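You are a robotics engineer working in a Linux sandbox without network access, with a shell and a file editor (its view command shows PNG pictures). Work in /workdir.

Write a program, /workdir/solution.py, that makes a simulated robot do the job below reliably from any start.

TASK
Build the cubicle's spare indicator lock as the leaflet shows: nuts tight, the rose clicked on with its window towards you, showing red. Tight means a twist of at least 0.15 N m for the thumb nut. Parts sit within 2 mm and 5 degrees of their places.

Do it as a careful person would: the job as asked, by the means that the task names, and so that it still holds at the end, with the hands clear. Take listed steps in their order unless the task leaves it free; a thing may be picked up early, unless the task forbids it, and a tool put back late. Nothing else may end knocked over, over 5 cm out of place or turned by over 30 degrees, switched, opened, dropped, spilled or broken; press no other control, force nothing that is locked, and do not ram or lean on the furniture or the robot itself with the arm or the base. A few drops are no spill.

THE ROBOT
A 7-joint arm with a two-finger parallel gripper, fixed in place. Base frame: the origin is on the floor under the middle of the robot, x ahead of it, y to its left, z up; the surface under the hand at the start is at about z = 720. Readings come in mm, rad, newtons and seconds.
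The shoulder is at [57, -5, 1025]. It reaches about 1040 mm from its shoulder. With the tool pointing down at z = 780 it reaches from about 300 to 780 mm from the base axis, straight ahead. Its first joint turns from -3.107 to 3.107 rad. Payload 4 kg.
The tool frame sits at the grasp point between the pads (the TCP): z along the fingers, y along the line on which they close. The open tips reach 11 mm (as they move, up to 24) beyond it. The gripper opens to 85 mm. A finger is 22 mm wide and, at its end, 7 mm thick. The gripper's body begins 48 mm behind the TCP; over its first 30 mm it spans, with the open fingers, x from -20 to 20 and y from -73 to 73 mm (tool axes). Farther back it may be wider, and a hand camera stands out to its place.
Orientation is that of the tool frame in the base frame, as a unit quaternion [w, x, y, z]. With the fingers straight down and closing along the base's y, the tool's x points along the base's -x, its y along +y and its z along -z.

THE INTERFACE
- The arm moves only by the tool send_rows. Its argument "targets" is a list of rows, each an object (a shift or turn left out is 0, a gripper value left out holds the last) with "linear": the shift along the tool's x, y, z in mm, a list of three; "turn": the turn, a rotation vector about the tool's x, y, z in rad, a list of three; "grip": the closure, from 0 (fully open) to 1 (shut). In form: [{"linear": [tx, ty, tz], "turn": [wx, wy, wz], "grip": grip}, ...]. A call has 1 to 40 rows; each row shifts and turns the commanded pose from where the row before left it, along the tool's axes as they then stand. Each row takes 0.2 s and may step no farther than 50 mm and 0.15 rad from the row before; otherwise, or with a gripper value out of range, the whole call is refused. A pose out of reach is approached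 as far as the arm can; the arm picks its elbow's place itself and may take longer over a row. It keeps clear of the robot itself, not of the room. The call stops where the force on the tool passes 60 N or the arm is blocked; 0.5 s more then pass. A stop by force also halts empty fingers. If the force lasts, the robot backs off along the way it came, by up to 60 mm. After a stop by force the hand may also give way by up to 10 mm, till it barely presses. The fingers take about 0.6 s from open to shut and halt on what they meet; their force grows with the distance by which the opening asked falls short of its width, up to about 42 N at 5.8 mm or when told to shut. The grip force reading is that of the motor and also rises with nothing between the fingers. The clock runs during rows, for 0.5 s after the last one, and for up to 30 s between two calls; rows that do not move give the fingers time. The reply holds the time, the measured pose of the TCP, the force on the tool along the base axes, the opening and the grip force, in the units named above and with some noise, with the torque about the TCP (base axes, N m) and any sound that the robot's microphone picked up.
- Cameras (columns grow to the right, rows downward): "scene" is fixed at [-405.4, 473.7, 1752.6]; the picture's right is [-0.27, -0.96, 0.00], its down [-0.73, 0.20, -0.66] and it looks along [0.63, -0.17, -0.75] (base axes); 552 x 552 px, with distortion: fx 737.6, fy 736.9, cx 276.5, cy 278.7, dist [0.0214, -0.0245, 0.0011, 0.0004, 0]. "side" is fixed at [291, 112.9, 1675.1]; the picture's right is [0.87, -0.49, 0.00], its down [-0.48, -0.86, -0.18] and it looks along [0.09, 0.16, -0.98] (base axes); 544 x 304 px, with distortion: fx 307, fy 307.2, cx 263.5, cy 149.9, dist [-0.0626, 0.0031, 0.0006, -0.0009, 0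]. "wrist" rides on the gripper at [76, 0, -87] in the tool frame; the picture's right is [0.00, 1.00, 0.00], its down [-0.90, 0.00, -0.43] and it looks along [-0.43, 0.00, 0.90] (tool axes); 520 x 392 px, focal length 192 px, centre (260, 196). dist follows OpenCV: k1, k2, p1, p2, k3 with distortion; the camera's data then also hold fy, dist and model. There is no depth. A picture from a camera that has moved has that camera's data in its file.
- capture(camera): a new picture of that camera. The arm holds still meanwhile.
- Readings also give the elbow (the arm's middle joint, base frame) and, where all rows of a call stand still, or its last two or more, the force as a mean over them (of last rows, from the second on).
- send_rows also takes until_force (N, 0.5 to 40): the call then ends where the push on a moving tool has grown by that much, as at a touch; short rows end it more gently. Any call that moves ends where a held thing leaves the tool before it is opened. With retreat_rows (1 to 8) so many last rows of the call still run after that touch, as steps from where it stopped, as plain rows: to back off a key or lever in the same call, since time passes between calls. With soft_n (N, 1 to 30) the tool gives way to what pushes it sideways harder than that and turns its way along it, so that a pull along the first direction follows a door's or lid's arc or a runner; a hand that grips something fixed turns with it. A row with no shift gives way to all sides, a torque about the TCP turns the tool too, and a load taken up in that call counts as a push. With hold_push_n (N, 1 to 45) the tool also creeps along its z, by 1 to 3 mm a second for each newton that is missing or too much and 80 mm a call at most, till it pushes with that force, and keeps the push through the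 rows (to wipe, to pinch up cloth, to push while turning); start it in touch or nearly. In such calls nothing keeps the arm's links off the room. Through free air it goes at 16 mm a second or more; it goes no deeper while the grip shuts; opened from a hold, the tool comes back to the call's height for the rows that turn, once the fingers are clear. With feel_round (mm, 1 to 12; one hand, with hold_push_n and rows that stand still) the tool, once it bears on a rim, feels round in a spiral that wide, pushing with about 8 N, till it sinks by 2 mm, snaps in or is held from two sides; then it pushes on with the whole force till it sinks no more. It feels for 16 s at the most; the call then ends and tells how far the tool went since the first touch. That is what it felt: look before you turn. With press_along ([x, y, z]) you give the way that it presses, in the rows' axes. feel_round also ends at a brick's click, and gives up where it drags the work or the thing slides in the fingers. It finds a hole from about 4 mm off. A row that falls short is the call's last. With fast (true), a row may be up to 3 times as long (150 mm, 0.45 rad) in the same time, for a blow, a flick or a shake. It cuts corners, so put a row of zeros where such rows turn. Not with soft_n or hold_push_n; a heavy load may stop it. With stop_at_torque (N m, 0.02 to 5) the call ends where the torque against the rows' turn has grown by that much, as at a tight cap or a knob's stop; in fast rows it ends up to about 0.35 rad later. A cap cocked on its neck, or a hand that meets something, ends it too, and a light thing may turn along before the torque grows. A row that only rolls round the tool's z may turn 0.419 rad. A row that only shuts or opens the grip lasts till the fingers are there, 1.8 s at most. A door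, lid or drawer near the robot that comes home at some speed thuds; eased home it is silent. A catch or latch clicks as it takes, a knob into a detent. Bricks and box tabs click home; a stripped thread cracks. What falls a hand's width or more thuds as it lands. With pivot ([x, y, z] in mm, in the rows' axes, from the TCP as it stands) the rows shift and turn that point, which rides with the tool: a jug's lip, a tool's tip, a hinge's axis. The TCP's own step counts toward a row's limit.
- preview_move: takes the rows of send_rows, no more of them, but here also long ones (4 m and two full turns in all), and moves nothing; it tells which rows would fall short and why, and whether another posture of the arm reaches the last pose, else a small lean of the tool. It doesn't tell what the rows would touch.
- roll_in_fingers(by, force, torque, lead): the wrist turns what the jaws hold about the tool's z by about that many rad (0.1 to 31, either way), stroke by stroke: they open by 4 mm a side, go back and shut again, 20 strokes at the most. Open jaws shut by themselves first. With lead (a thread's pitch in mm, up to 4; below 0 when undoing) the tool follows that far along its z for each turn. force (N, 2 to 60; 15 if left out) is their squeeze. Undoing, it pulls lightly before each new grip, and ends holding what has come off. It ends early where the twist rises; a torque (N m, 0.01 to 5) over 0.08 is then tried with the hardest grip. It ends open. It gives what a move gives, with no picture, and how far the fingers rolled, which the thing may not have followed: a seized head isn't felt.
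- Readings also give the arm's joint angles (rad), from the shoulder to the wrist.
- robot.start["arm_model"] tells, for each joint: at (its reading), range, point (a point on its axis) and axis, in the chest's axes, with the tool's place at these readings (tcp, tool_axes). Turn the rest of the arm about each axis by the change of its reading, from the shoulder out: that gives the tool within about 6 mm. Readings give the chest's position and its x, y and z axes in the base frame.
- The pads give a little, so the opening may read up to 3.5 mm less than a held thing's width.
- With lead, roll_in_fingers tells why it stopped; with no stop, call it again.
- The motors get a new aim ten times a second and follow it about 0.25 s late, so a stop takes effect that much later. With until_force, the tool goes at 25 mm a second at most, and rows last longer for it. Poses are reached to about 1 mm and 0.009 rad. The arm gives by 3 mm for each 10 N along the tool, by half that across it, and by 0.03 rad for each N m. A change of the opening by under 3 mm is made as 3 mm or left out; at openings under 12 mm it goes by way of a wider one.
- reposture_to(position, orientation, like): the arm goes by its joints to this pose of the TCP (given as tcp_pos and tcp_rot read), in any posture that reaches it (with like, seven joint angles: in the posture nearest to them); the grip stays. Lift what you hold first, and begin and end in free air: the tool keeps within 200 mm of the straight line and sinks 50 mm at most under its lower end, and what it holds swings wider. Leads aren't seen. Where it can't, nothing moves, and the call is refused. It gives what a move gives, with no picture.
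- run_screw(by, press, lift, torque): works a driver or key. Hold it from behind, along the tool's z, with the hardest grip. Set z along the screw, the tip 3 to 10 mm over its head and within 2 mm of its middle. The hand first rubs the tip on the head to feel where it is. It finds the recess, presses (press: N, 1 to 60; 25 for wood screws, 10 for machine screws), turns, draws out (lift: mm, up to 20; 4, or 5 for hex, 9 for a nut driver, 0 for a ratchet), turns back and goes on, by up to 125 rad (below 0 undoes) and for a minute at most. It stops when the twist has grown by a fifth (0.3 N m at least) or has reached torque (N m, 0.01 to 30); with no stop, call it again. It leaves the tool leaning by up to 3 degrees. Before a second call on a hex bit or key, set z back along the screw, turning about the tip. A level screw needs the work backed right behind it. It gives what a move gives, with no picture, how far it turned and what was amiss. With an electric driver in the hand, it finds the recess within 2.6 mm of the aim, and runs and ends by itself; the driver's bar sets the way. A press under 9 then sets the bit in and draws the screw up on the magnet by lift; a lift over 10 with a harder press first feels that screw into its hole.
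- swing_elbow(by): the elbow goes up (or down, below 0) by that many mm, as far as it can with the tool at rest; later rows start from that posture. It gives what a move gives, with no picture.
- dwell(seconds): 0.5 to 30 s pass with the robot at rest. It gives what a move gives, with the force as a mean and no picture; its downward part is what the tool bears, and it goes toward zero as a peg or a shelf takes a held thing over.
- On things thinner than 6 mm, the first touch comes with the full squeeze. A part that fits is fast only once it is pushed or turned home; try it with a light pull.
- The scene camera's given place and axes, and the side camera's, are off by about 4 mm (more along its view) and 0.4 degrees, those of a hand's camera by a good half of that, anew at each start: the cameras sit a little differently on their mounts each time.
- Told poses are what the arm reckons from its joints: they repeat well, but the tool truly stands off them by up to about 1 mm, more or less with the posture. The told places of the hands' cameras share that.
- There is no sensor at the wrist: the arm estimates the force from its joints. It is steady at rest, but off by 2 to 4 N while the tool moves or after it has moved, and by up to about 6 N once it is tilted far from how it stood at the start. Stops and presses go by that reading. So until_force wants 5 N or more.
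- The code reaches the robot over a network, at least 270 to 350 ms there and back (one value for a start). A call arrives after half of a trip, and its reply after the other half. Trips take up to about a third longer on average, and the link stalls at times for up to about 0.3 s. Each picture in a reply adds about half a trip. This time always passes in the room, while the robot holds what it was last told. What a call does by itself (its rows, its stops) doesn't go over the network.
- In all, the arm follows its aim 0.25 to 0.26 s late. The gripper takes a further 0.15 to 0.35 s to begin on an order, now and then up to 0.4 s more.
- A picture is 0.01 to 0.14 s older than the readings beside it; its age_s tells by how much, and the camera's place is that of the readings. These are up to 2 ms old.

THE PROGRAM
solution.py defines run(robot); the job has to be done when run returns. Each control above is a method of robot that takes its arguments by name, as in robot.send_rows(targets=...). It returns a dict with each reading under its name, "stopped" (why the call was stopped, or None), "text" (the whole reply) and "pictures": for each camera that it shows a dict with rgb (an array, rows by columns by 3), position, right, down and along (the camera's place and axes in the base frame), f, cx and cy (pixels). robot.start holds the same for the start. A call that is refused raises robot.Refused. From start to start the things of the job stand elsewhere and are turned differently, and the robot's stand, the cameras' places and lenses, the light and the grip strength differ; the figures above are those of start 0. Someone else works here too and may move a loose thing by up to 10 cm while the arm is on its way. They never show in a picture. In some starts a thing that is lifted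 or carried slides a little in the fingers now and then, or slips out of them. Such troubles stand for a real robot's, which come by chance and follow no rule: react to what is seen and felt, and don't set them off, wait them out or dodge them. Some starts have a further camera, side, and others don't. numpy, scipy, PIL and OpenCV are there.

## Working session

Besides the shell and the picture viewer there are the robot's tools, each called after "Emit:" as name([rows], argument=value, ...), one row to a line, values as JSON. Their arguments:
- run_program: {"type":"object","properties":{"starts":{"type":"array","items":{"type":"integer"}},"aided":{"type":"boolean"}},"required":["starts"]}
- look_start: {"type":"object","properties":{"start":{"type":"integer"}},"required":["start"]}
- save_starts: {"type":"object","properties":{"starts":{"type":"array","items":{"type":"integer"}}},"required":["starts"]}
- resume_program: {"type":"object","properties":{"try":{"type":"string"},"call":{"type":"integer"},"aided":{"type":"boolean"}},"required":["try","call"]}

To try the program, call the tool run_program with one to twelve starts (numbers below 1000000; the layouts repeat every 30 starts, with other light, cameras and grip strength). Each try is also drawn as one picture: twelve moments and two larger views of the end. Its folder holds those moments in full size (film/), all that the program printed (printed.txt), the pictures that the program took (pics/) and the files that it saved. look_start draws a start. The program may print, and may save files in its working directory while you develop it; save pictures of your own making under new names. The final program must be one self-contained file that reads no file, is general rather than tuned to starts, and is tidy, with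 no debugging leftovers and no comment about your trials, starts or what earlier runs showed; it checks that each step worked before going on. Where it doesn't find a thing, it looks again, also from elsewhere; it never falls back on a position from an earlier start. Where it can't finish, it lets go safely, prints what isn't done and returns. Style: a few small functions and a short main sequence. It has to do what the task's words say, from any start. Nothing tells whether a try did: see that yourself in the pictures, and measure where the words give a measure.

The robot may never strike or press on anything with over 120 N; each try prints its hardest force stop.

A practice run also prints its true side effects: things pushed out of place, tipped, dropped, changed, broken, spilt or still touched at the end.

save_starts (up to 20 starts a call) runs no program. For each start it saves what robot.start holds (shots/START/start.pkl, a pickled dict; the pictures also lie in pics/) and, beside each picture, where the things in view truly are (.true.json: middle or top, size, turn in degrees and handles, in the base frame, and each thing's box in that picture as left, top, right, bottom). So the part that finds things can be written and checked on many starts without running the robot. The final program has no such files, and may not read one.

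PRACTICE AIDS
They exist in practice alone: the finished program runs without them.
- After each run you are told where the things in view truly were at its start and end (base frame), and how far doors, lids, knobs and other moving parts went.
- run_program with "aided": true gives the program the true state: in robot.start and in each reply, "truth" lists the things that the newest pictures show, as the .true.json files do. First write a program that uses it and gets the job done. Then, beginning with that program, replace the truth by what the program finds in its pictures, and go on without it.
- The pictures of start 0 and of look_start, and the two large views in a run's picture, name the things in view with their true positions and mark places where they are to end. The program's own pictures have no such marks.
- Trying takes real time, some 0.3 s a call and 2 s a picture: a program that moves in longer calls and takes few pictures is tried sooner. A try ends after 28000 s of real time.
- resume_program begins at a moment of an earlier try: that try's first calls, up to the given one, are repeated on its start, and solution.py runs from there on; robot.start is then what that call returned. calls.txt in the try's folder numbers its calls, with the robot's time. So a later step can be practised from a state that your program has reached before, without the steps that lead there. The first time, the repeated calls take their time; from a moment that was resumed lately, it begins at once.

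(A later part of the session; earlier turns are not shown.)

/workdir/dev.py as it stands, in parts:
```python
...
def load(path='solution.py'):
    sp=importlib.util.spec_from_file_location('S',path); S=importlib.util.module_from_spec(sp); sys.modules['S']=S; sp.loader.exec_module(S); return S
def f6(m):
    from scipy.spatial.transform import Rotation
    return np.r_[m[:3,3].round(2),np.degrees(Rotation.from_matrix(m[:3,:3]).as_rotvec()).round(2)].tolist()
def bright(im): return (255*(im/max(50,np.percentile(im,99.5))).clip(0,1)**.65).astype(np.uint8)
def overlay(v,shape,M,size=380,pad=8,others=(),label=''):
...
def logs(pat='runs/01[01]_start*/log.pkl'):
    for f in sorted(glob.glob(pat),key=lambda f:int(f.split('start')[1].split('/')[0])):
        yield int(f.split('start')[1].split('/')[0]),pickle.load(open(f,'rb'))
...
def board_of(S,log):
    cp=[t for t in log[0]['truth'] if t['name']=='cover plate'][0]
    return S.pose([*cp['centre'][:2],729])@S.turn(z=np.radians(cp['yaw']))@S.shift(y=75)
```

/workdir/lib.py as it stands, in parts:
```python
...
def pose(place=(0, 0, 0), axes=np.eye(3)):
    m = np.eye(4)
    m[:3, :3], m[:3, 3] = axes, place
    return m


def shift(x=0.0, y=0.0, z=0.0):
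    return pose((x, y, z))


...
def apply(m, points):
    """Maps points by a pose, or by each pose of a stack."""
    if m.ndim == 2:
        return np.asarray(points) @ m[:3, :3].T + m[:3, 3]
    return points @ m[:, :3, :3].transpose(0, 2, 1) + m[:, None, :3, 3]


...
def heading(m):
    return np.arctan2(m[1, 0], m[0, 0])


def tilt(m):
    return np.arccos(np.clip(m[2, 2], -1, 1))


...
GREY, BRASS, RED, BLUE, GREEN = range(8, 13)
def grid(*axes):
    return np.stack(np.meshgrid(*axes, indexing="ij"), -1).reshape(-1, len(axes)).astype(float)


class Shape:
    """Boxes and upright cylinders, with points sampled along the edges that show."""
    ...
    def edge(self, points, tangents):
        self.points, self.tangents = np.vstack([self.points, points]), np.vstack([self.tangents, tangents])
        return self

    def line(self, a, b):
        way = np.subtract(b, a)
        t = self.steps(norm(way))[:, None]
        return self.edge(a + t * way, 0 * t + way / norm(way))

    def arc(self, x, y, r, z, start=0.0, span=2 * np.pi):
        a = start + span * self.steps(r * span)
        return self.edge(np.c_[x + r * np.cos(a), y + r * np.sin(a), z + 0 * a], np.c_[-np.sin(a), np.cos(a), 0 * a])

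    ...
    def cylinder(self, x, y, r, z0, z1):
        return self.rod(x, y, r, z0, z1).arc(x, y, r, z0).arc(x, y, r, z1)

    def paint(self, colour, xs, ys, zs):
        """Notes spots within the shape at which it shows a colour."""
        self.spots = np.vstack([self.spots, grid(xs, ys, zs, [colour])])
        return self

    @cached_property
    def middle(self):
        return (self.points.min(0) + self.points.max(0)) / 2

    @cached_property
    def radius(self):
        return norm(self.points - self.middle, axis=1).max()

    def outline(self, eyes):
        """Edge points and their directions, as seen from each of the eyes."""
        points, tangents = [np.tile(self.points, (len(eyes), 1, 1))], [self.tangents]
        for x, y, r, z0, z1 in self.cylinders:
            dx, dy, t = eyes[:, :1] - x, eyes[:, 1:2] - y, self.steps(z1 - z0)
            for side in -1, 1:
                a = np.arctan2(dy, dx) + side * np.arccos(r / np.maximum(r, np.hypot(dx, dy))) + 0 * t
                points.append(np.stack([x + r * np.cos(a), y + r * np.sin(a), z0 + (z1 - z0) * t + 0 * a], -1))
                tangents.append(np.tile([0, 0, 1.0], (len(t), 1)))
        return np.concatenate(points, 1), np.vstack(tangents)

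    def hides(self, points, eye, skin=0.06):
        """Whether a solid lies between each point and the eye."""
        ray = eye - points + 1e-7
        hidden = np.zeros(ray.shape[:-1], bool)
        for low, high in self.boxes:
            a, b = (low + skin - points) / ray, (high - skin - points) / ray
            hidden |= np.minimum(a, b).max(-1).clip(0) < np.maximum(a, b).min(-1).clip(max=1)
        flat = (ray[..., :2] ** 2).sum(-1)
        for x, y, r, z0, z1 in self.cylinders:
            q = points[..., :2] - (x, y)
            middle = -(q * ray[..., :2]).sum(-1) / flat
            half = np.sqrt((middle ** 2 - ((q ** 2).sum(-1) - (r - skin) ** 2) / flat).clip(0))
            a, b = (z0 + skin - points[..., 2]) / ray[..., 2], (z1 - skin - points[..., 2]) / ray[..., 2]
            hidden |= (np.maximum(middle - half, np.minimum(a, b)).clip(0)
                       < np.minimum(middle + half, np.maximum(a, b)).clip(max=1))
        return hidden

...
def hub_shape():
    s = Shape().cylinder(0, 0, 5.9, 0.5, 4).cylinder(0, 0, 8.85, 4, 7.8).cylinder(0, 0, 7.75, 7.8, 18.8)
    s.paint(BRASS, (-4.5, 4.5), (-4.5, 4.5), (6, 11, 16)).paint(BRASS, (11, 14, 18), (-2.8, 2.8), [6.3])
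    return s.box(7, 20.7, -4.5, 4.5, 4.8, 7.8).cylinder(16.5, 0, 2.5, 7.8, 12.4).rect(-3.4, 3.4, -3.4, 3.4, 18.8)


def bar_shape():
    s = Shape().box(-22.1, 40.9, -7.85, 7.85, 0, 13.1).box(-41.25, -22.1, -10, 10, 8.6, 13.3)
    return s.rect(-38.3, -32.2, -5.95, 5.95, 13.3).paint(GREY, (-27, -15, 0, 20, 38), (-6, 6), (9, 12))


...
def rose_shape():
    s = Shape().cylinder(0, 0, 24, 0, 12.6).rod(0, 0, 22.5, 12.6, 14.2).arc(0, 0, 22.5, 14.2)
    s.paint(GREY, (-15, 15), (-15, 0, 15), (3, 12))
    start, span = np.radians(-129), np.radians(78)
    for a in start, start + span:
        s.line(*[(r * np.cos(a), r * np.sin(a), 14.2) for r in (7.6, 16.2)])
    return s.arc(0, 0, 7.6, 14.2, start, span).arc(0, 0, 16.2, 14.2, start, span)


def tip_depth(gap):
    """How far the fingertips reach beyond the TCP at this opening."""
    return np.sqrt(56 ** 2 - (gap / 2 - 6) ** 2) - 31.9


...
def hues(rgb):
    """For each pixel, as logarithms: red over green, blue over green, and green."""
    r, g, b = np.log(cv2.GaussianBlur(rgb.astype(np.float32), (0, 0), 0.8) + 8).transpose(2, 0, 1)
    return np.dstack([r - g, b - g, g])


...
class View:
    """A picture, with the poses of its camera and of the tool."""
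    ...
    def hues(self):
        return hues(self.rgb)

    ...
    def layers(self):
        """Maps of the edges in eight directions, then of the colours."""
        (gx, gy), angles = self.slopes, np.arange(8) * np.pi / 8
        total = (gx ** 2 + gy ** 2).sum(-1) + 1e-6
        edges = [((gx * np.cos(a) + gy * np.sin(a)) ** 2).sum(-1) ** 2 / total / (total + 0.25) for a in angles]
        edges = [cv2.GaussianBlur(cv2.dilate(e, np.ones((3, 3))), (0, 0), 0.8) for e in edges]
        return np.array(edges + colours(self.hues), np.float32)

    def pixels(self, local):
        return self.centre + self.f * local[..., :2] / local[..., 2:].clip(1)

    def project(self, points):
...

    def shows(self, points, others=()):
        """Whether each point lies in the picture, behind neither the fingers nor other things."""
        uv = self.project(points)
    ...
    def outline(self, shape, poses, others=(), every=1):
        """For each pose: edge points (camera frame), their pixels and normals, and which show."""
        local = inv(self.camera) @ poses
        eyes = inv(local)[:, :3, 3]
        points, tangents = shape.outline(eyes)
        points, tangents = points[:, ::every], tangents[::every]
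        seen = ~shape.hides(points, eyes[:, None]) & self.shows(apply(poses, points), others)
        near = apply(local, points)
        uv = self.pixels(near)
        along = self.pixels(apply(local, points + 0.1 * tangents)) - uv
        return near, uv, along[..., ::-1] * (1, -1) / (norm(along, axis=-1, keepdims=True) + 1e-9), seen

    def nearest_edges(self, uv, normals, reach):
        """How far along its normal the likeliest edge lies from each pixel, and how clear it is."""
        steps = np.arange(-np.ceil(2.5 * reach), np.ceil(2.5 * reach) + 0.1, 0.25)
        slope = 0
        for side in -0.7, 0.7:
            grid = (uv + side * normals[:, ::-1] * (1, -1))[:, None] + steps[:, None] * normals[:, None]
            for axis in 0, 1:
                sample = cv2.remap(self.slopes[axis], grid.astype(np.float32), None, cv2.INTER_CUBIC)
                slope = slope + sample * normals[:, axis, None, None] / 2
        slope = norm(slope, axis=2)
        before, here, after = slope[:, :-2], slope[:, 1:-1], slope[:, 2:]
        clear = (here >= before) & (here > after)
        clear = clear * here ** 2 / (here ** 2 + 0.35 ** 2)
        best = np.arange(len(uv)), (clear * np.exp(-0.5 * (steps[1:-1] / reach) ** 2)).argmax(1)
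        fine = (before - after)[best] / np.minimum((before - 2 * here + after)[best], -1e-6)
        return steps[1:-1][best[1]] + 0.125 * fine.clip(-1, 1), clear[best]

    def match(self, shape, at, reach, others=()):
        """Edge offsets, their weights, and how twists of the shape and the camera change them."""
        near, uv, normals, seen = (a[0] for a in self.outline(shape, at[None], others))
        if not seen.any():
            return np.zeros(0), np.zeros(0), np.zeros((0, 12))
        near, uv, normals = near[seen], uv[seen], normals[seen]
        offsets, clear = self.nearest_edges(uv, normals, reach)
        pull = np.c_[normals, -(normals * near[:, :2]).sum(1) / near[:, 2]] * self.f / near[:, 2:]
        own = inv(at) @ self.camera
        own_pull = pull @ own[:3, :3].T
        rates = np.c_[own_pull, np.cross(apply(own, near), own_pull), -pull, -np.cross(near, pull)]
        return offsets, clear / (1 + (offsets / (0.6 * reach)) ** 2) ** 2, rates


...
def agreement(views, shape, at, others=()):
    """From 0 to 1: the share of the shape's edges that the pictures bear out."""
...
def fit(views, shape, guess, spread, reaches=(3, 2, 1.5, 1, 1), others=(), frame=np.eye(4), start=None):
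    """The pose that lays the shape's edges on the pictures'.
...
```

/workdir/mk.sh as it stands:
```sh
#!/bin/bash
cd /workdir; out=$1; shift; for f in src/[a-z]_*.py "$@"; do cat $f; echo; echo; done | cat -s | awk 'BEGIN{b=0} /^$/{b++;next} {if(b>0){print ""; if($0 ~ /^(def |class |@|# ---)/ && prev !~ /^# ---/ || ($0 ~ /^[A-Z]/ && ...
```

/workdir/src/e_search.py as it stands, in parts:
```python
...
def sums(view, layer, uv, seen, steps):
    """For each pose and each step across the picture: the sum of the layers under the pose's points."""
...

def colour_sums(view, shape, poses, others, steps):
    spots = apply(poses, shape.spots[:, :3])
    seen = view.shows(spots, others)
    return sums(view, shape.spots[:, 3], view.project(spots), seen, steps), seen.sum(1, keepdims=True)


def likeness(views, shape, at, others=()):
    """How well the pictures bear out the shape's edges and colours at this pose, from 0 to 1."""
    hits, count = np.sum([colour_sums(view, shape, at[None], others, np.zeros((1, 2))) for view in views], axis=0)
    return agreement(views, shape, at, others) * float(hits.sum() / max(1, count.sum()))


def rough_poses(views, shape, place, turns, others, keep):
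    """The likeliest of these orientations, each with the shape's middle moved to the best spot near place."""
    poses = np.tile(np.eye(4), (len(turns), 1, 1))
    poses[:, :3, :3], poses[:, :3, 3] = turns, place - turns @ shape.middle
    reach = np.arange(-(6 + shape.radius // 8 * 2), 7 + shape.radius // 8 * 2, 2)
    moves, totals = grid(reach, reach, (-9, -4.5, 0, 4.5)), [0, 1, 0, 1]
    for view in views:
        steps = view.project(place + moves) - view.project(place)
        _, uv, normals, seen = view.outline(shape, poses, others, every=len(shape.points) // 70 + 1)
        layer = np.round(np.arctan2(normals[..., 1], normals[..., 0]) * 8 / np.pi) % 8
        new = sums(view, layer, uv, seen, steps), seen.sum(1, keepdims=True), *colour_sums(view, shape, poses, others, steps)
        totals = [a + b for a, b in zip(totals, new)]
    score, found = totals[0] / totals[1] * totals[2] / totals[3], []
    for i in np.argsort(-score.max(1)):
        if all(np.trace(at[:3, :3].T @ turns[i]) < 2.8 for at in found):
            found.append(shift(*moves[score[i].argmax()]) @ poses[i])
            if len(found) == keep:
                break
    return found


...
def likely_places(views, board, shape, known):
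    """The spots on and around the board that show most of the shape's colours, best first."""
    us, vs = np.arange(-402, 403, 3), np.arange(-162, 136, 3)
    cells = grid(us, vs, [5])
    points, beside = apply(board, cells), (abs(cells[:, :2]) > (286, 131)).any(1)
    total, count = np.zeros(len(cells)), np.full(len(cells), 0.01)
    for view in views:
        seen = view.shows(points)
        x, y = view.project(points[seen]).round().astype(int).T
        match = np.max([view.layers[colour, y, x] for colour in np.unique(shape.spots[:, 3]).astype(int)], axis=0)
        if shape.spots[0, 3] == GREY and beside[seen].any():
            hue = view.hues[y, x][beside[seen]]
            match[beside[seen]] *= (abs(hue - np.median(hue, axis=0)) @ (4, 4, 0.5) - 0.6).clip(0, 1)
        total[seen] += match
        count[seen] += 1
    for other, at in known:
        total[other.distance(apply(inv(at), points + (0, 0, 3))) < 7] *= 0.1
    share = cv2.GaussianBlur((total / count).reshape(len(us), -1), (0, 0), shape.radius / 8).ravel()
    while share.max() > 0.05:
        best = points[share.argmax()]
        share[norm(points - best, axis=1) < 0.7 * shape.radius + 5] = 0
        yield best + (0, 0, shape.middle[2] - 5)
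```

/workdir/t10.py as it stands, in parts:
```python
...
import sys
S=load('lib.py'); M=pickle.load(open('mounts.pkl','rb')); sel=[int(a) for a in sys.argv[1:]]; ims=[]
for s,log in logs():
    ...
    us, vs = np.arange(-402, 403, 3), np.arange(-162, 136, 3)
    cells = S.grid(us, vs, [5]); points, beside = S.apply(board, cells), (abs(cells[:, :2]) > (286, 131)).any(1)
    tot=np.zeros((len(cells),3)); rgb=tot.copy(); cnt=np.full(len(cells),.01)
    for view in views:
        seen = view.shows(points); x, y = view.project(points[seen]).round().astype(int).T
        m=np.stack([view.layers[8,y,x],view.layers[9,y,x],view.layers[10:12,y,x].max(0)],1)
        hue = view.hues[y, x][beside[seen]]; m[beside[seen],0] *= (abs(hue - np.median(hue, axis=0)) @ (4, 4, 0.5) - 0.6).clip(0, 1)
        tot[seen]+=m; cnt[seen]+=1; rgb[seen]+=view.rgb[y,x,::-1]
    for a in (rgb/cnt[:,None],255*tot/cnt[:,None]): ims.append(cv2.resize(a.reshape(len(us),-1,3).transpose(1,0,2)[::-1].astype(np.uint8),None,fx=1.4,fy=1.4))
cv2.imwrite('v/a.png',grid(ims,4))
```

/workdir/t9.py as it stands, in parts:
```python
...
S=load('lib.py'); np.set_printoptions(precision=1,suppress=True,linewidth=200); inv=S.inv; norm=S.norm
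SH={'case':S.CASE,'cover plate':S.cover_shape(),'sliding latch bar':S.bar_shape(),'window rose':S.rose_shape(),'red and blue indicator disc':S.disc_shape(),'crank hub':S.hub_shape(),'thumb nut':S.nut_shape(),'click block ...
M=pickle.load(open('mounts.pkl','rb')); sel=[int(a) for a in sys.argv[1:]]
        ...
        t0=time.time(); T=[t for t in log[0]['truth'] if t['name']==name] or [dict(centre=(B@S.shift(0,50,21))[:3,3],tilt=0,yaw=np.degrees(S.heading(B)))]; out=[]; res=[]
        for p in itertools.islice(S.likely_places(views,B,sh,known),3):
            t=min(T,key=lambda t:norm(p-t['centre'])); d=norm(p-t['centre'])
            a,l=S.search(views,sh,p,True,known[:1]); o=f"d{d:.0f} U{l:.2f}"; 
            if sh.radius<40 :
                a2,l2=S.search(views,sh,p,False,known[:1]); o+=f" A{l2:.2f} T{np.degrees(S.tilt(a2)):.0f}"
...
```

View /workdir/v/a.png

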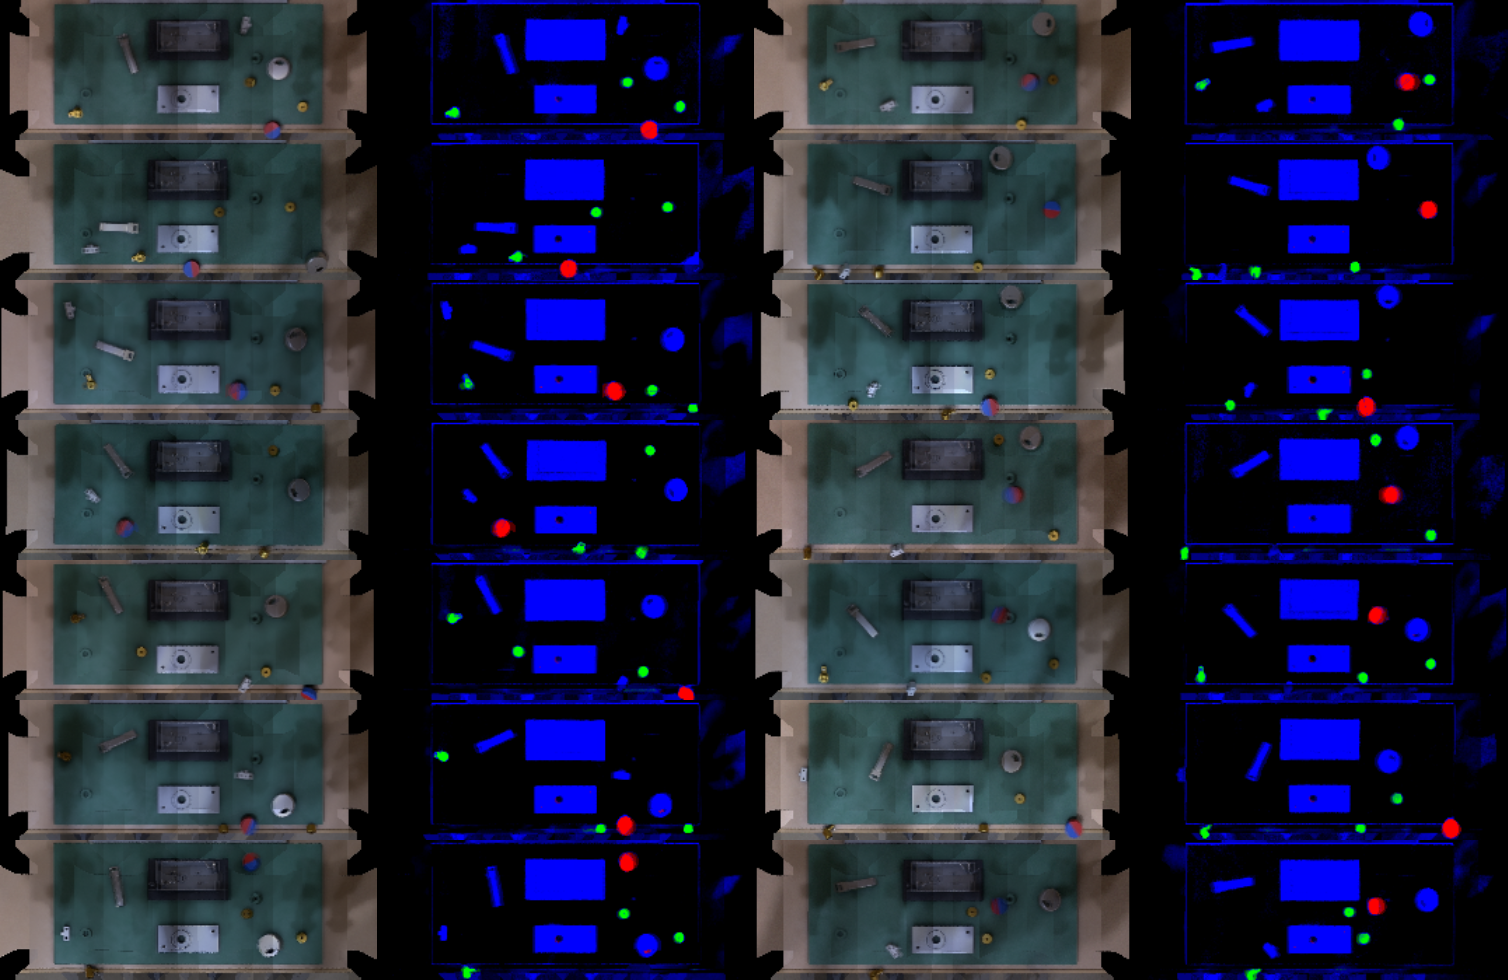

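```bash
cd /workdir; python - <<'E'
s=open('src/d_vision.py').read()
a=s.index('    def nearest_edges'); b=s.index('    def match(self')
s=s[:a]+'''    def nearest_edges(self, uv, normals, reach):
        """How far along its normal the likeliest edge lies from each pixel, and how clear it is."""
        steps = np.arange(-np.ceil(2.5 * reach), np.ceil(2.5 * reach) + 0.1, 0.25)
        nx, ny = normals.T.astype(np.float32)[..., None]
        lines = [(uv[:, :1] + side * ny + steps * nx, uv[:, 1:] - side * nx + steps * ny) for side in (-0.7, 0.7)]
        gx, gy = (sum(cv2.remap(slope, *np.float32(line), cv2.INTER_CUBIC) for line in lines) / 2 for slope in self.slopes)
        across = ((gx * nx[..., None] + gy * ny[..., None]) ** 2).sum(-1)
        total, slope = (gx ** 2 + gy ** 2).sum(-1) + 1e-6, np.sqrt(across)
        before, here, after = slope[:, :-2], slope[:, 1:-1], slope[:, 2:]
        clear = ((here >= before) & (here > after)) * ((across / total) ** 2 * across / (across + 0.12))[:, 1:-1]
        best = np.arange(len(uv)), (clear * np.exp(-0.5 * (steps[1:-1] / reach) ** 2)).argmax(1)
        fine = (before - after)[best] / np.minimum((before - 2 * here + after)[best], -1e-6)
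        return steps[1:-1][best[1]] + 0.125 * fine.clip(-1, 1), clear[best]

'''+s[b:]
s=s.replace('''    def pixels(self, local):''','''    @cached_property
    def busy(self):
        """Where edges run in crossing directions, as round a part and not along a table's edge."""
        near = np.array([cv2.GaussianBlur(layer, (0, 0), 7) for layer in self.layers[:8]])
        return (10 * np.minimum(near[:4], near[4:]).max(0) - 0.6).clip(0, 1)

    def pixels(self, local):''')
open('src/d_vision.py','w').write(s)
s=open('src/e_search.py').read()
a=s.index('        if shape.spots[0, 3] == GREY'); b=s.index('        count[seen] += 1')
s=s[:a]+'''        total[seen] += match * np.where(beside[seen], view.busy[y, x], 1)\n'''+s[b:]
open('src/e_search.py','w').write(s)
s=open('t10.py').read()
s=s.replace("hue = view.hues[y, x][beside[seen]]; m[beside[seen],0] *= (abs(hue - np.median(hue, axis=0)) @ (4, 4, 0.5) - 0.6).clip(0, 1)","m*=np.where(beside[seen],view.busy[y,x],1)[:,None]").replace("(rgb/cnt[:,None],255*tot/cnt[:,None])","(255*tot/cnt[:,None],)")
open('t10.py','w').write(s)
E
./mk.sh lib.py; python t10.py 2 3 11 12 17 20 8 6
```

```text
(no output)
```

View /workdir/v/a.png

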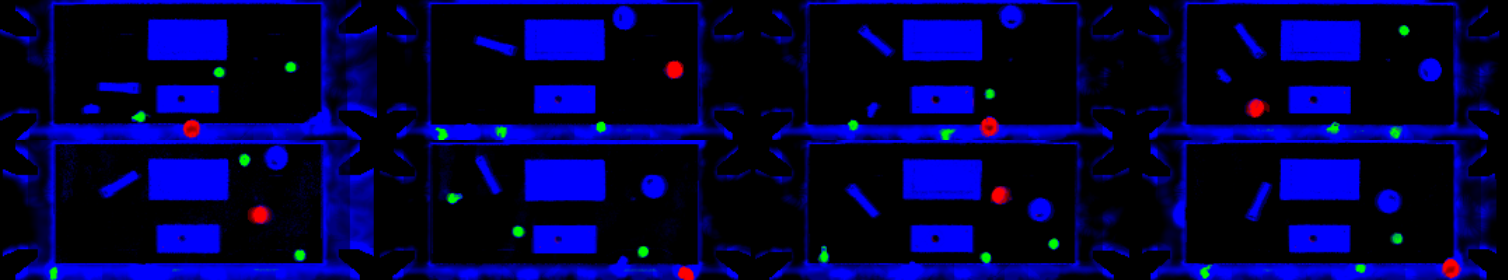

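```bash
cd /workdir; python - <<'E'
s=open('src/d_vision.py').read()
a=s.index('        near = np.array([cv2.GaussianBlur(layer'); b=s.index('    def pixels(self')
s=s[:a]+'''        gx, gy = self.slopes
        xx, xy, yy = (gx * gx).sum(-1), (gx * gy).sum(-1), (gy * gy).sum(-1)
        xx, xy, yy = (cv2.GaussianBlur(a * (xx + yy) / ((xx + yy) ** 2 + 0.3), (0, 0), 6) for a in (xx, xy, yy))
        return (14 * (xx + yy - np.hypot(xx - yy, 2 * xy)) - 0.5).clip(0, 1)

'''+s[b:]
open('src/d_vision.py','w').write(s)
E
sed -i 's/seen = view.shows(points)/seen = view.shows(points) \& (view.project(points)[:, 1] < view.centre[1] + 8)/; s/cells = S.grid(us, vs, \[5\])/cells = S.grid(us, vs, [2])/; s/cells = grid(us, vs, \[5\])/cells = grid(us, vs, [2])/; s/shape.middle\[2\] - 5/shape.middle[2] - 2/' t10.py src/e_search.py
./mk.sh lib.py; python t10.py 2 3 11 12 17 20 8 6
```

```text
(no output)
```

View /workdir/v/a.png

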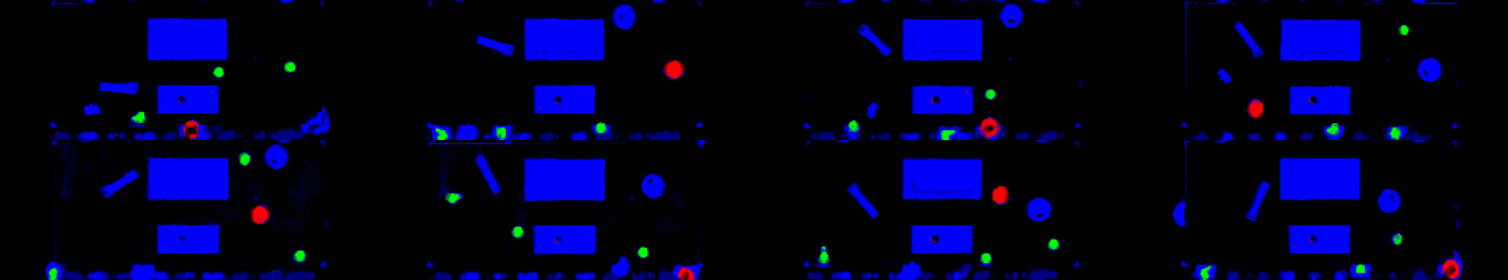

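```bash
cd /workdir; python - <<'E'
s=open('src/b_shape.py').read()
a=s.index('    def outline(self, eyes)'); b=s.index('    def hides(')
s=s[:a]+'''    def outline(self, eyes, every=1):
        """Edge points and their directions, as seen from each of the eyes."""
        points, tangents = [np.tile(self.points[::every], (len(eyes), 1, 1))], [self.tangents[::every]]
        for x, y, r, z0, z1 in self.cylinders:
            dx, dy, t = eyes[:, :1] - x, eyes[:, 1:2] - y, self.steps((z1 - z0) / every)
            for side in -1, 1:
                a = np.arctan2(dy, dx) + side * np.arccos(r / np.maximum(r, np.hypot(dx, dy))) + 0 * t
                points.append(np.stack([x + r * np.cos(a), y + r * np.sin(a), z0 + (z1 - z0) * t + 0 * a], -1))
                tangents.append(np.tile([0, 0, 1.0], (len(t), 1)))
        return np.concatenate(points, 1), np.vstack(tangents)

'''+s[b:]
s=s.replace('''            a, b = (low + skin - points) / ray, (high - skin - points) / ray
            hidden |= np.minimum(a, b).max(-1).clip(0) < np.maximum(a, b).min(-1).clip(max=1)
''','''            enter, leave = 0, 1
            for k in range(3):
                a, b = (low[k] + skin - points[..., k]) / ray[..., k], (high[k] - skin - points[..., k]) / ray[..., k]
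                enter, leave = np.maximum(enter, np.minimum(a, b)), np.minimum(leave, np.maximum(a, b))
            hidden |= enter < leave
''')
open('src/b_shape.py','w').write(s)
s=open('src/d_vision.py').read()
s=s.replace('''        points, tangents = shape.outline(eyes)
        points, tangents = points[:, ::every], tangents[::every]
''','''        points, tangents = shape.outline(eyes, every)
''')
open('src/d_vision.py','w').write(s)
s=open('src/c_parts.py').read()
a=s.index("    start, span = np.radians(-129)"); b=s.index("def tip_depth")
s=s[:a]+'''    start, span = np.radians(-129), np.radians(78)
    for _ in range(3):  # the window alone tells the turn, so it counts threefold
        s.arc(0, 0, 7.6, 14.2, start, span).arc(0, 0, 16.2, 14.2, start, span)
        for a in start, start + span:
            s.line(*[(r * np.cos(a), r * np.sin(a), 14.2) for r in (7.6, 16.2)])
    return s


'''+s[b:]
open('src/c_parts.py','w').write(s)
s=open('src/e_search.py').read()
s=s.replace("match * np.where(beside[seen], view.busy[y, x], 1)","match * np.where(beside[seen] & (GREY in shape.spots[:, 3]), view.busy[y, x], 1)")
s=s.replace("< 7] *= 0.1","< 9] *= 0.05")
open('src/e_search.py','w').write(s)
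s=open('t9.py').read()
s=s.replace("'sliding latch bar':S.bar_shape(),'window rose':S.rose_shape(),","").replace("'click block'","'window rose':S.rose_shape(),'sliding latch bar':S.bar_shape(),'click block'")
s=s.replace("known),3)","known),1 if sh.radius>50 or 'disc' in name else 3)").replace("if sh.radius<40 :","if sh.radius<40 and (l<.5 or t['tilt']):")
open('t9.py','w').write(s)
E
./mk.sh lib.py; export OMP_NUM_THREADS=1 OPENBLAS_NUM_THREADS=1; (python t9.py 2 3 11 12 > v/o1.txt &  time python t9.py 6 8 17 20 > v/o2.txt; wait); cat v/o1.txt v/o2.txt
```

```text
start 2
   case  6s *d8 U0.47 [T0 e8 y0]
   plate 1s *d9 U0.68 [T0 e1 y0]
   disc  0s *d9 U0.69 [T0 e1 y-0]
   hub   12s *d3 U0.40 A0.41 T9 [T0 e3 y0] | d342 U0.16 A0.25 T50 | d196 U0.15 A0.23 T51
   nut   3s *d2 U0.59 [T0 e2 y-113] | *d2 U0.61 [T0 e1 y22] | *d14 U0.30 A0.57 T166 [T0 e2 y-36]
   rose  13s *d8 U0.20 A0.43 T22 [T19 e1 y2] | d488 U0.18 A0.53 T55 | d363 U0.17 A0.64 T123
   bar   1s d434 U0.20 | d129 U0.23 | *d10 U0.55 [T0 e2 y1]
   block 5s d68 U0.25 A0.53 T125 | d487 U0.16 A0.34 T119 | *d5 U0.54 [T0 e1 y1]
start 3
   case  5s *d8 U0.48 [T0 e8 y0]
   plate 1s *d9 U0.51 [T0 e2 y0]
   disc  0s *d1 U0.66 [T0 e2 y-0]
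   hub   11s *d15 U0.25 A0.40 T100 [T98 e2 y-1] | d345 U0.17 A0.25 T38 | d132 U0.17 A0.22 T172
   nut   8s *d5 U0.49 A0.49 T179 [T0 e2 y53] | *d6 U0.30 A0.59 T89 [T90 e2 y3] | *d13 U0.28 A0.58 T91 [T90 e1 y3]
   rose  12s d425 U0.15 A0.43 T123 | *d6 U0.55 [T0 e2 y1] | d406 U0.13 A0.47 T123
   bar   2s d208 U0.20 | *d9 U0.50 [T0 e1 y-1] | d270 U0.23
   block 9s d18 U0.20 A0.39 T21 | *d6 U0.21 A0.61 T21 [T22 e2 y-0] | d236 U0.20 A0.44 T123
start 11
   case  5s *d7 U0.46 [T0 e8 y0]
   plate 4s *d7 U0.61 [T0 e1 y0]
   disc  1s *d1 U0.61 [T0 e1 y0]
   hub   12s d479 U0.18 A0.31 T30 | d530 U0.16 A0.33 T32 | *d5 U0.22 A0.32 T87 [T96 e2 y45]
   nut   5s *d6 U0.51 [T0 e1 y126] | d476 U0.22 A0.34 T100 | d477 U0.19 A0.35 T70
   rose  11s d384 U0.15 A0.34 T124 | *d12 U0.52 [T0 e1 y1] | d367 U0.15 A0.45 T55
   bar   2s d207 U0.26 | d219 U0.27 | d201 U0.20
   block 11s *d13 U0.19 A0.57 T159 [T24 e4 y178] | d98 U0.20 A0.51 T123 | d148 U0.25 A0.54 T123
start 12
   case  5s *d8 U0.46 [T0 e8 y0]
   plate 2s *d8 U0.63 [T0 e1 y0]
   disc  3s d16 U0.18 A0.58 T35
   hub   13s d151 U0.17 A0.27 T42 | d420 U0.14 A0.26 T36 | *d5 U0.42 A0.35 T12 [T0 e2 y0]
   nut   4s *d3 U0.61 [T0 e2 y11] | *d5 U0.58 [T0 e3 y59] | *d14 U0.29 A0.56 T11 [T0 e3 y-61]
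   rose  14s *d0 U0.54 [T0 e1 y-1] | d187 U0.13 A0.50 T122 | d437 U0.13 A0.61 T122
   bar   1s d354 U0.07 | d349 U0.30 | d237 U0.33
   block 8s d176 U0.11 A0.24 T100 | *d10 U0.58 [T0 e2 y0] | d172 U0.10 A0.16 T126
start 6
   case  6s *d7 U0.56 [T0 e7 y0]
   plate 1s *d12 U0.47 [T0 e1 y-180]
   disc  0s *d10 U0.75 [T0 e1 y0]
   hub   14s *d12 U0.21 A0.45 T99 [T97 e1 y-1] | d128 U0.19 A0.25 T38 | d205 U0.18 A0.28 T54
   nut   1s *d5 U0.65 [T0 e1 y111] | *d4 U0.65 [T0 e1 y-56] | d17 U0.59
   rose  10s *d12 U0.59 [T0 e1 y-0] | d278 U0.14 A0.64 T123 | d335 U0.16 A0.67 T123
   bar   2s d297 U0.09 | d286 U0.32 | *d12 U0.52 [T0 e2 y1]
   block 13s d365 U0.12 A0.29 T131 | d208 U0.26 A0.53 T123 | d346 U0.12 A0.23 T126
start 8
   case  3s *d8 U0.41 [T0 e8 y1]
   plate 1s *d14 U0.58 [T0 e2 y-0]
   disc  0s *d8 U0.63 [T0 e2 y-0]
   hub   13s d134 U0.17 A0.24 T84 | *d5 U0.41 A0.43 T4 [T0 e3 y-0] | d259 U0.16 A0.30 T32
   nut   8s *d5 U0.31 A0.44 T89 [T90 e2 y-177] | *d3 U0.53 [T0 e4 y-155] | d16 U0.18 A0.41 T91
   rose  13s *d5 U0.59 [T0 e4 y-0] | d353 U0.15 A0.61 T123 | d458 U0.12 A0.59 T123
   bar   2s d396 U0.07 | *d6 U0.50 [T0 e4 y-1] | d215 U0.27
   block 8s d451 U0.14 A0.23 T84 | d448 U0.16 A0.40 T85 | d434 U0.14 A0.20 T81
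start 17
   case  5s *d8 U0.35 [T0 e8 y0]
   plate 3s *d12 U0.46 [T0 e2 y0]
   disc  6s *d5 U0.28 A0.50 T32 [T34 e1 y0]
   hub   11s d346 U0.14 A0.28 T27 | d493 U0.13 A0.28 T33 | *d7 U0.36 A0.37 T5 [T0 e1 y-1]
   nut   4s *d3 U0.54 [T0 e2 y105] | *d1 U0.58 [T0 e2 y34] | *d14 U0.13 A0.49 T160 [T0 e2 y-63]
   rose  16s d318 U0.12 A0.34 T122 | *d6 U0.40 A0.41 T174 [T0 e1 y1] | d300 U0.12 A0.43 T122
   bar   3s d378 U0.04 | d265 U0.18 | d171 U0.21
   block 11s d306 U0.10 A0.19 T104 | d288 U0.10 A0.19 T87 | d314 U0.09 A0.19 T99
start 20
   case  4s *d8 U0.46 [T0 e9 y0]
   plate 1s *d12 U0.56 [T0 e1 y0]
   disc  0s *d7 U0.73 [T0 e1 y0]
   hub   14s *d11 U0.20 A0.32 T63 [T47 e6 y-129] | d331 U0.18 A0.39 T121 | d415 U0.12 A0.20 T41
   nut   8s d335 U0.23 A0.31 T91 | *d4 U0.49 A0.50 T175 [T0 e1 y-17] | d329 U0.15 A0.31 T108
   rose  9s *d2 U0.51 [T0 e1 y0] | d449 U0.13 A0.33 T115 | d270 U0.15 A0.68 T121
   bar   1s d281 U0.07 | d171 U0.36 | d246 U0.28
   block 10s d448 U0.13 A0.22 T92 | d447 U0.12 A0.26 T105 | d372 U0.25 A0.50 T123
real	3m22.076s
user	4m52.880s
sys	1m28.695s
```

```bash
cd /workdir; python - <<'E'
s=open('src/e_search.py').read()
a=s.index('def colour_sums'); b=s.index('def rough_poses')
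s=s[:a]+'''def colour_sums(view, shape, poses, others, steps):
    spots = apply(poses, shape.spots[:, :3])
    seen = view.shows(spots, others)
    return sums(view, shape.spots[:, 3], view.project(spots), seen, steps), seen.sum(1, keepdims=True)


def brass_overlap(view, shape, at, others):
    """The area common to the shape and the brass around it in the picture, and the area of either."""
    across, eye = np.linspace(-1, 1, 41) * (shape.radius + 8), view.camera[:3, 3]
    patch = apply(at, shape.middle) + grid(across, across, [0]) @ view.camera[:3, :3].T
    patch = patch[view.shows(patch, others)]
    inside = shape.hides(apply(inv(at), 2 * patch - eye), apply(inv(at), eye))
    x, y = view.project(patch).round().astype(int).T
    return np.minimum(view.layers[BRASS, y, x], inside).sum(), np.maximum(view.layers[BRASS, y, x], inside).sum()


def likeness(views, shape, at, others=()):
    """How well the pictures bear out the shape's edges and colours at this pose, from 0 to 1."""
    edges = agreement(views, shape, at, others)
    if BRASS in shape.spots[:, 3]:
        common, either = np.sum([brass_overlap(view, shape, at, others) for view in views], axis=0)
        return np.sqrt(edges) * common / (either + 1)
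    hits, count = np.sum([colour_sums(view, shape, at[None], others, np.zeros((1, 2))) for view in views], axis=0)
    return edges * hits.sum() / max(1, count.sum())


'''+s[b:]
open('src/e_search.py','w').write(s)
E
./mk.sh lib.py
cat > t11.py <<'E'
from dev import *
import time,itertools,sys
S=load('lib.py'); np.set_printoptions(precision=2,suppress=True,linewidth=200); inv=S.inv; norm=S.norm
sh=S.hub_shape(); M=pickle.load(open('mounts.pkl','rb')); ims=[]
for s,log in logs():
    t=[t for t in log[0]['truth'] if 'hub' in t['name']][0]
    if not t['tilt']: continue
    p=np.array(t['centre'])+(2,-3,2)
    for tag in('sv','odd crank hub'):
        views=[v for v in (S.View(r['pic'],M[s]) for r in log if r['tag']==tag) if v.shows(p[None]).all()]
        t0=time.time(); R=S.rough_poses(views,sh,p,S.ANYHOW,(),30); t1=time.time()
        F=[S.fit(views,sh,a,S.LOOSE,frame=S.pose(sh.middle)) for a in R]; L=np.array([S.likeness(views,sh,a) for a in F]); o=np.argsort(-L)
        print(s,tag[:3],len(views),t['tilt'],t['yaw'],f'{t1-t0:.1f} {time.time()-t1:.1f}',[(int(i),round(L[i],2),int(np.degrees(S.tilt(F[i]))),int(np.degrees(S.heading(F[i])))) for i in o[:6]].__repr__().replace('np.float64',''),round(S.agreement(views,sh,F[o[0]]),2))
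    ims+=[overlay(v,sh,F[o[0]],200) for v in views]+[cv2.resize((255*v.layers[9][int(y)-25:int(y)+25,int(x)-25:int(x)+25,None].repeat(3,2)).astype(np.uint8),(200,200)) for v in views[:1] for x,y in [v.project(p)]]
cv2.imwrite('v/a.png',grid(ims,8))
E
export OMP_NUM_THREADS=1 OPENBLAS_NUM_THREADS=1; python t11.py
```

```text
3 sv 2 98 102.0 3.3 1.4 [(0, (0.51), 97, 103), (1, (0.5), 111, 103), (2, (0.44), 86, 96), (10, (0.39), 101, 91), (9, (0.37), 11, 100), (8, (0.37), 21, 104)] 0.39
3 odd 3 98 102.0 2.3 1.8 [(0, (0.45), 96, 101), (5, (0.43), 97, 92), (20, (0.41), 95, 99), (8, (0.38), 96, -5), (4, (0.35), 68, 96), (26, (0.35), 82, 94)] 0.33
6 sv 4 97 -34.0 2.6 2.6 [(0, (0.52), 90, -35), (3, (0.47), 76, -36), (4, (0.46), 116, -37), (2, (0.45), 76, -29), (8, (0.44), 83, -49), (14, (0.4), 70, -19)] 0.38
6 odd 3 97 -34.0 2.0 1.8 [(6, (0.52), 99, -33), (0, (0.48), 96, -35), (2, (0.47), 96, -31), (5, (0.39), 67, -30), (1, (0.38), 83, -29), (11, (0.37), 33, -37)] 0.43
11 sv 2 96 -74.0 1.4 1.2 [(0, (0.5), 92, -55), (5, (0.46), 98, -86), (1, (0.42), 88, 127), (14, (0.41), 54, -135), (6, (0.4), 158, 36), (4, (0.39), 47, 26)] 0.38
11 odd 3 96 -74.0 1.8 1.7 [(0, (0.36), 92, -81), (11, (0.32), 84, -154), (12, (0.31), 56, 79), (4, (0.31), 120, -150), (5, (0.3), 52, 34), (6, (0.29), 90, -28)] 0.28
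20 sv 2 47 -9.0 1.1 1.2 [(0, (0.45), 44, -9), (8, (0.42), 37, -20), (2, (0.41), 45, 15), (14, (0.4), 66, -27), (27, (0.4), 51, 43), (29, (0.4), 24, -4)] 0.32
20 odd 3 47 -9.0 1.7 1.7 [(13, (0.48), 52, -4), (0, (0.47), 49, -1), (21, (0.44), 39, 4), (26, (0.43), 172, -5), (3, (0.4), 54, -100), (6, (0.39), 9, -5)] 0.34
24 sv 3 47 -51.0 1.6 1.6 [(0, (0.45), 51, -98), (8, (0.42), 47, -145), (4, (0.41), 34, -31), (1, (0.41), 36, -62), (26, (0.41), 20, -43), (2, (0.4), 57, -41)] 0.37
24 odd 3 47 -51.0 1.9 1.8 [(0, (0.56), 51, -51), (3, (0.46), 52, -135), (15, (0.42), 51, -162), (14, (0.41), 171, -47), (1, (0.41), 20, -51), (5, (0.4), 19, -50)] 0.49
26 sv 4 100 -25.0 2.6 2.3 [(0, (0.55), 100, -26), (5, (0.43), 91, -34), (28, (0.4), 75, -16), (11, (0.4), 69, -10), (8, (0.4), 123, -25), (13, (0.39), 79, -26)] 0.4
26 odd 3 100 -25.0 1.9 1.7 [(0, (0.45), 99, -24), (9, (0.43), 100, -23), (21, (0.42), 99, -18), (7, (0.35), 101, 123), (3, (0.34), 72, -23), (4, (0.34), 106, -115)] 0.34
```

View /workdir/v/a.png

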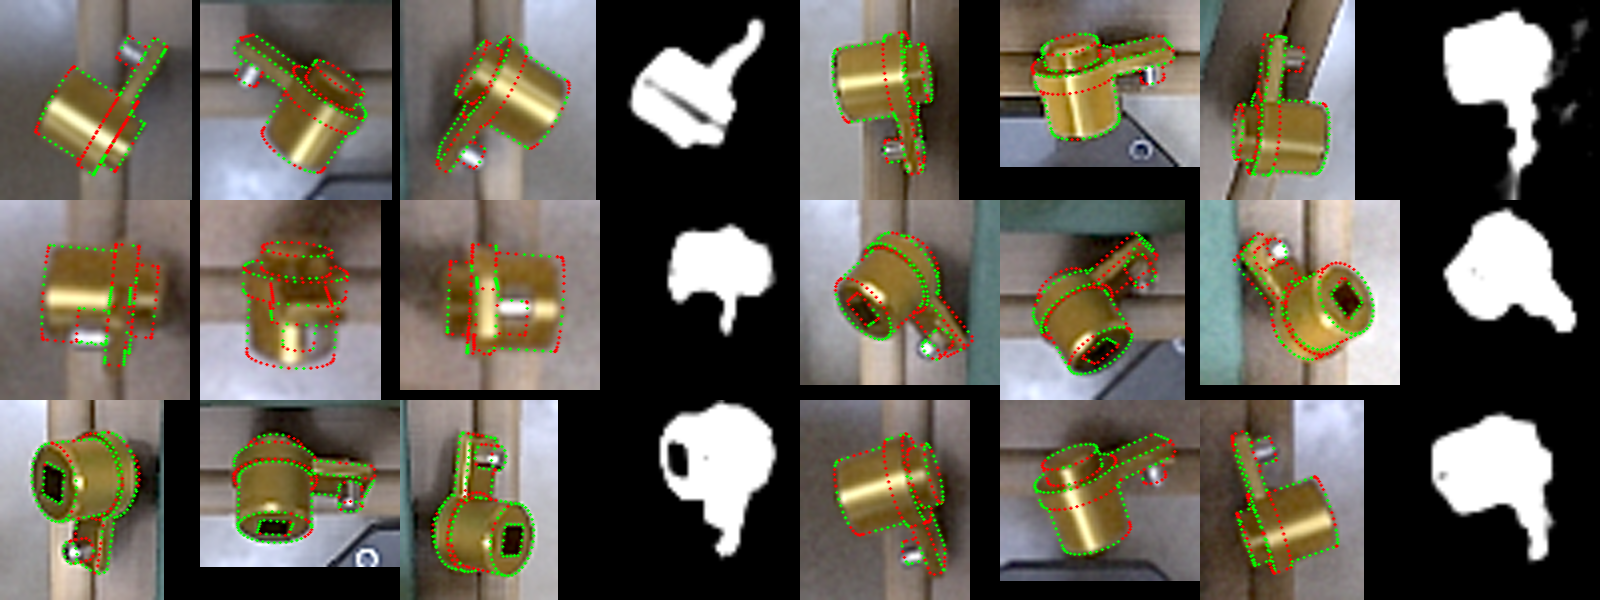

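```bash
cd /workdir; grep -n -A9 "^block fit" runs/009_start23/printed.txt | cut -c1-210; grep -A22 "^nut fit" runs/009_start23/printed.txt | grep -E "down|roll|nut at|!call" | cut -c1-520; python - <<'E'
from dev import *
log=pickle.load(open('runs/009_start23/log.pkl','rb'))
ims=[cv2.resize(bright(r['pic']['rgb'][150:290,190:330,::-1]),None,fx=2.6,fy=2.6,interpolation=cv2.INTER_CUBIC) for r in log if r['tag'] in('block_hover','block_down','block_done','hub_down')]
cv2.imwrite('v/a.png',grid(ims,4))
E
```

```text
4:block fit [1.55, -0.08, 0.33, 0.05, 0.07, -0.04] 0.75
5-  settle [[-0.2, -0.3], [-0.1, -0.2]]
6-  at [-0.08, 0.3, 0.17, -0.02, -0.26, -0.07]
7-  gap 30.0 34.1 [-0.14, 0.14, 0.6, -0.0, 0.0, -0.0] [0.1, 0.3, 0.8]
8-  held [0.14, -0.51, -0.1, -0.11, -0.53, 0.29] free [-0.34, -0.67, -1.23, -1.18, -2.85, 0.4] 0.59 y 0.06
9-  held [-0.15, -0.09, -0.07, -0.07, -0.65, 0.13] free [-0.54, -0.09, -0.8, -0.13, -1.51, 0.26] 0.61 y 0.15
10-  settle [[-0.2, 0.3]]
11-   !call 38 send_rows 77.3 [432.4, 359.8, 774.5] 30.0 stopped in row 9: the force on the tool changed by as much as was asked; the commanded pose now lies on the ro
12-  down [0.24, -0.47, 5.64, -0.12, -0.06, 0.14] [1.1, 0.0, -0.2] stopped in row 9: the force on the tool 
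13-  feel [0.34, -0.24, 5.59, 0.34, -1.48, -0.27] time: 94.8
  down [-0.22, 0.12, -3.91, 0.08, 0.24, -0.04] [-0.2, -0.8, -0.3] None
  roll [0.38, -0.06, -5.98, 2.25, -0.31, -156.2] ['time: 303.6', 'force: [-1.3, -1.5, -0.9]', 'mean force: [-1.4, -1.68, -0.87]', 'moment: [0.25, 0.13, 0.02]', 'finger_gap: 32.1', 'finger_force: 0.1', 'fingers rolled: 9.006', 'strokes: 4']
   nut at [-52.87, -16.18, 33.56] tip 36.41056772333731
  roll [-0.05, -0.9, -6.44, 2.06, -0.22, -132.14] ['time: 348.6', 'force: [-1.6, -1.5, 0.5]', 'mean force: [-1.65, -1.46, 0.4]', 'moment: [0.25, -0.3, -0.14]', 'finger_gap: 31.3', 'finger_force: 0.1', 'fingers rolled: 9.006', 'strokes: 5']
   nut at [-52.81, -16.2, 32.86] tip 35.94927306379056
  roll [0.27, -0.39, -7.3, -1.37, -0.09, 72.52] ['time: 384.3', 'force: [-1.4, -2.0, 1.1]', 'mean force: [-1.22, -1.9, 1.05]', 'moment: [0.5, 0.08, 0.16]', 'finger_gap: 31.3', 'finger_force: 0.1', 'fingers rolled: 9.006', 'strokes: 4']
   nut at [-52.89, -16.03, 30.61] tip 35.11966896883759
  roll [0.09, -0.16, -7.43, -1.75, 0.17, 96.97] ['time: 428.8', 'force: [-0.7, -2.0, 0.3]', 'mean force: [-0.72, -1.83, 0.45]', 'moment: [0.29, 0.08, 0.06]', 'finger_gap: 31.3', 'finger_force: 0.1', 'fingers rolled: 9.006', 'strokes: 4']
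   nut at [-53.08, -16.03, 29.29] tip 35.040813942178616
   !call 171 roll_in_fingers 456.9 [406.8, 362.4, 787.1] 31.3 the twist at the wrist rose to the torque asked for
  roll [0.12, -0.56, -7.21, -3.53, 0.72, 162.89] ['time: 456.9', 'force: [-0.6, -2.3, 0.1]', 'mean force: [-0.66, -2.3, 0.02]', 'moment: [0.39, 0.1, 0.12]', 'finger_gap: 31.3', 'finger_force: 0.0', 'fingers rolled: 3.037', 'strokes: 3', 'stopped: the twist at the wrist rose to the torque asked for']
   nut at [-53.04, -16.22, 29.91] tip 35.341373174695846
```

View /workdir/v/a.png

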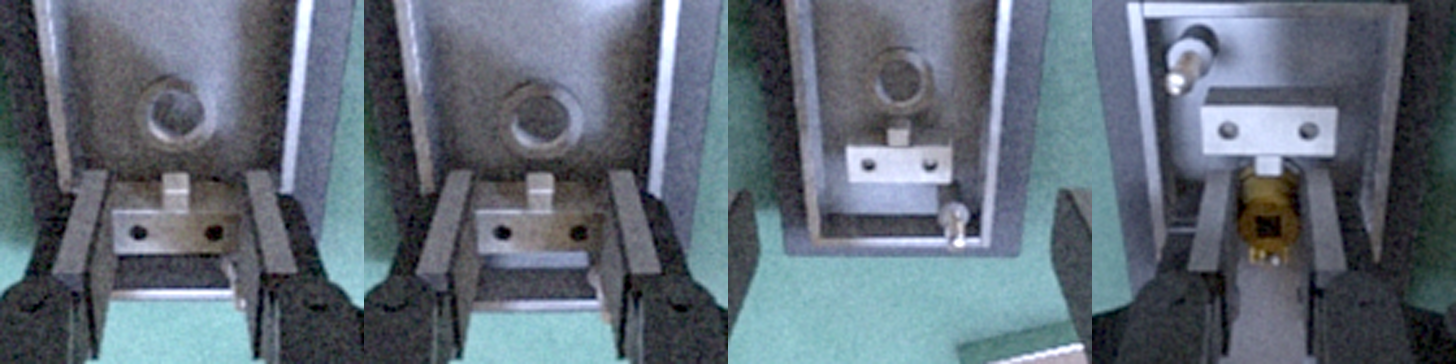

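```bash
cd /workdir; cat runs/011_start*/printed.txt | cut -c1-260; python - <<'E'
from dev import *
log=pickle.load(open('runs/011_start0/log.pkl','rb'))
print(log[12]['reading']['text'])
S=load('lib.py'); M=pickle.load(open('mounts.pkl','rb')); ims=[]
for s,log in logs():
    if s not in (3,12,24): continue
    B=board_of(S,log); views=[S.View(r['pic'],M[s]) for r in log if r['tag']=='sv']
    for name,sh,p in(('tube',S.Shape().cylinder(0,0,9,0,12).arc(0,0,4.5,12),(145,15,0)),('ring',S.Shape().cylinder(0,0,9,0,4).arc(0,0,6.3,4),(-215,-55,0))):
        a=S.fit(views,sh,B@S.shift(*p),[5,5,3,.001,.001,.001],(5,4,3,2,1)); print(name,f6(S.inv(B)@a)[:3],round(S.agreement(views,sh,a),2))
E
```

```text
time: 43.8
tcp_pos: [383.1, 340.6, 793.1]
tcp_rot: [0.001, 0.996, -0.091, -0.002]
force: [0.5, 2.0, 1.2]
moment: [-0.13, 0.08, 0.16]
finger_gap: 85.1
finger_force: 0.0
joint angles: [1.527, 1.571, 1.868, 1.782, 1.637, -1.864, -3.06]
elbow: [91.9, 420.0, 1019.2]
out of reach, approached as far as the arm can: row 25 (row 25: joint 7 at its end (1 is at the shoulder); short by 1.0 mm and 0.122 rad)
joints allow a turn about the tool's z of: [0.0, -6.109]
chest position: [0.0, 0.0, 1024.8]
chest axes: [[1.0, 0.0, 0.0], [0.0, 1.0, 0.0], [0.0, 0.0, 1.0]]
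tube [144.28, 14.35, -1.43] 0.17
ring [-214.91, -55.46, -4.01] 0.05
tube [143.89, 14.26, -2.03] 0.15
ring [-213.55, -55.1, 0.14] 0.03
tube [144.39, 14.21, -2.7] 0.2
ring [-216.3, -59.13, -2.08] 0.12
```

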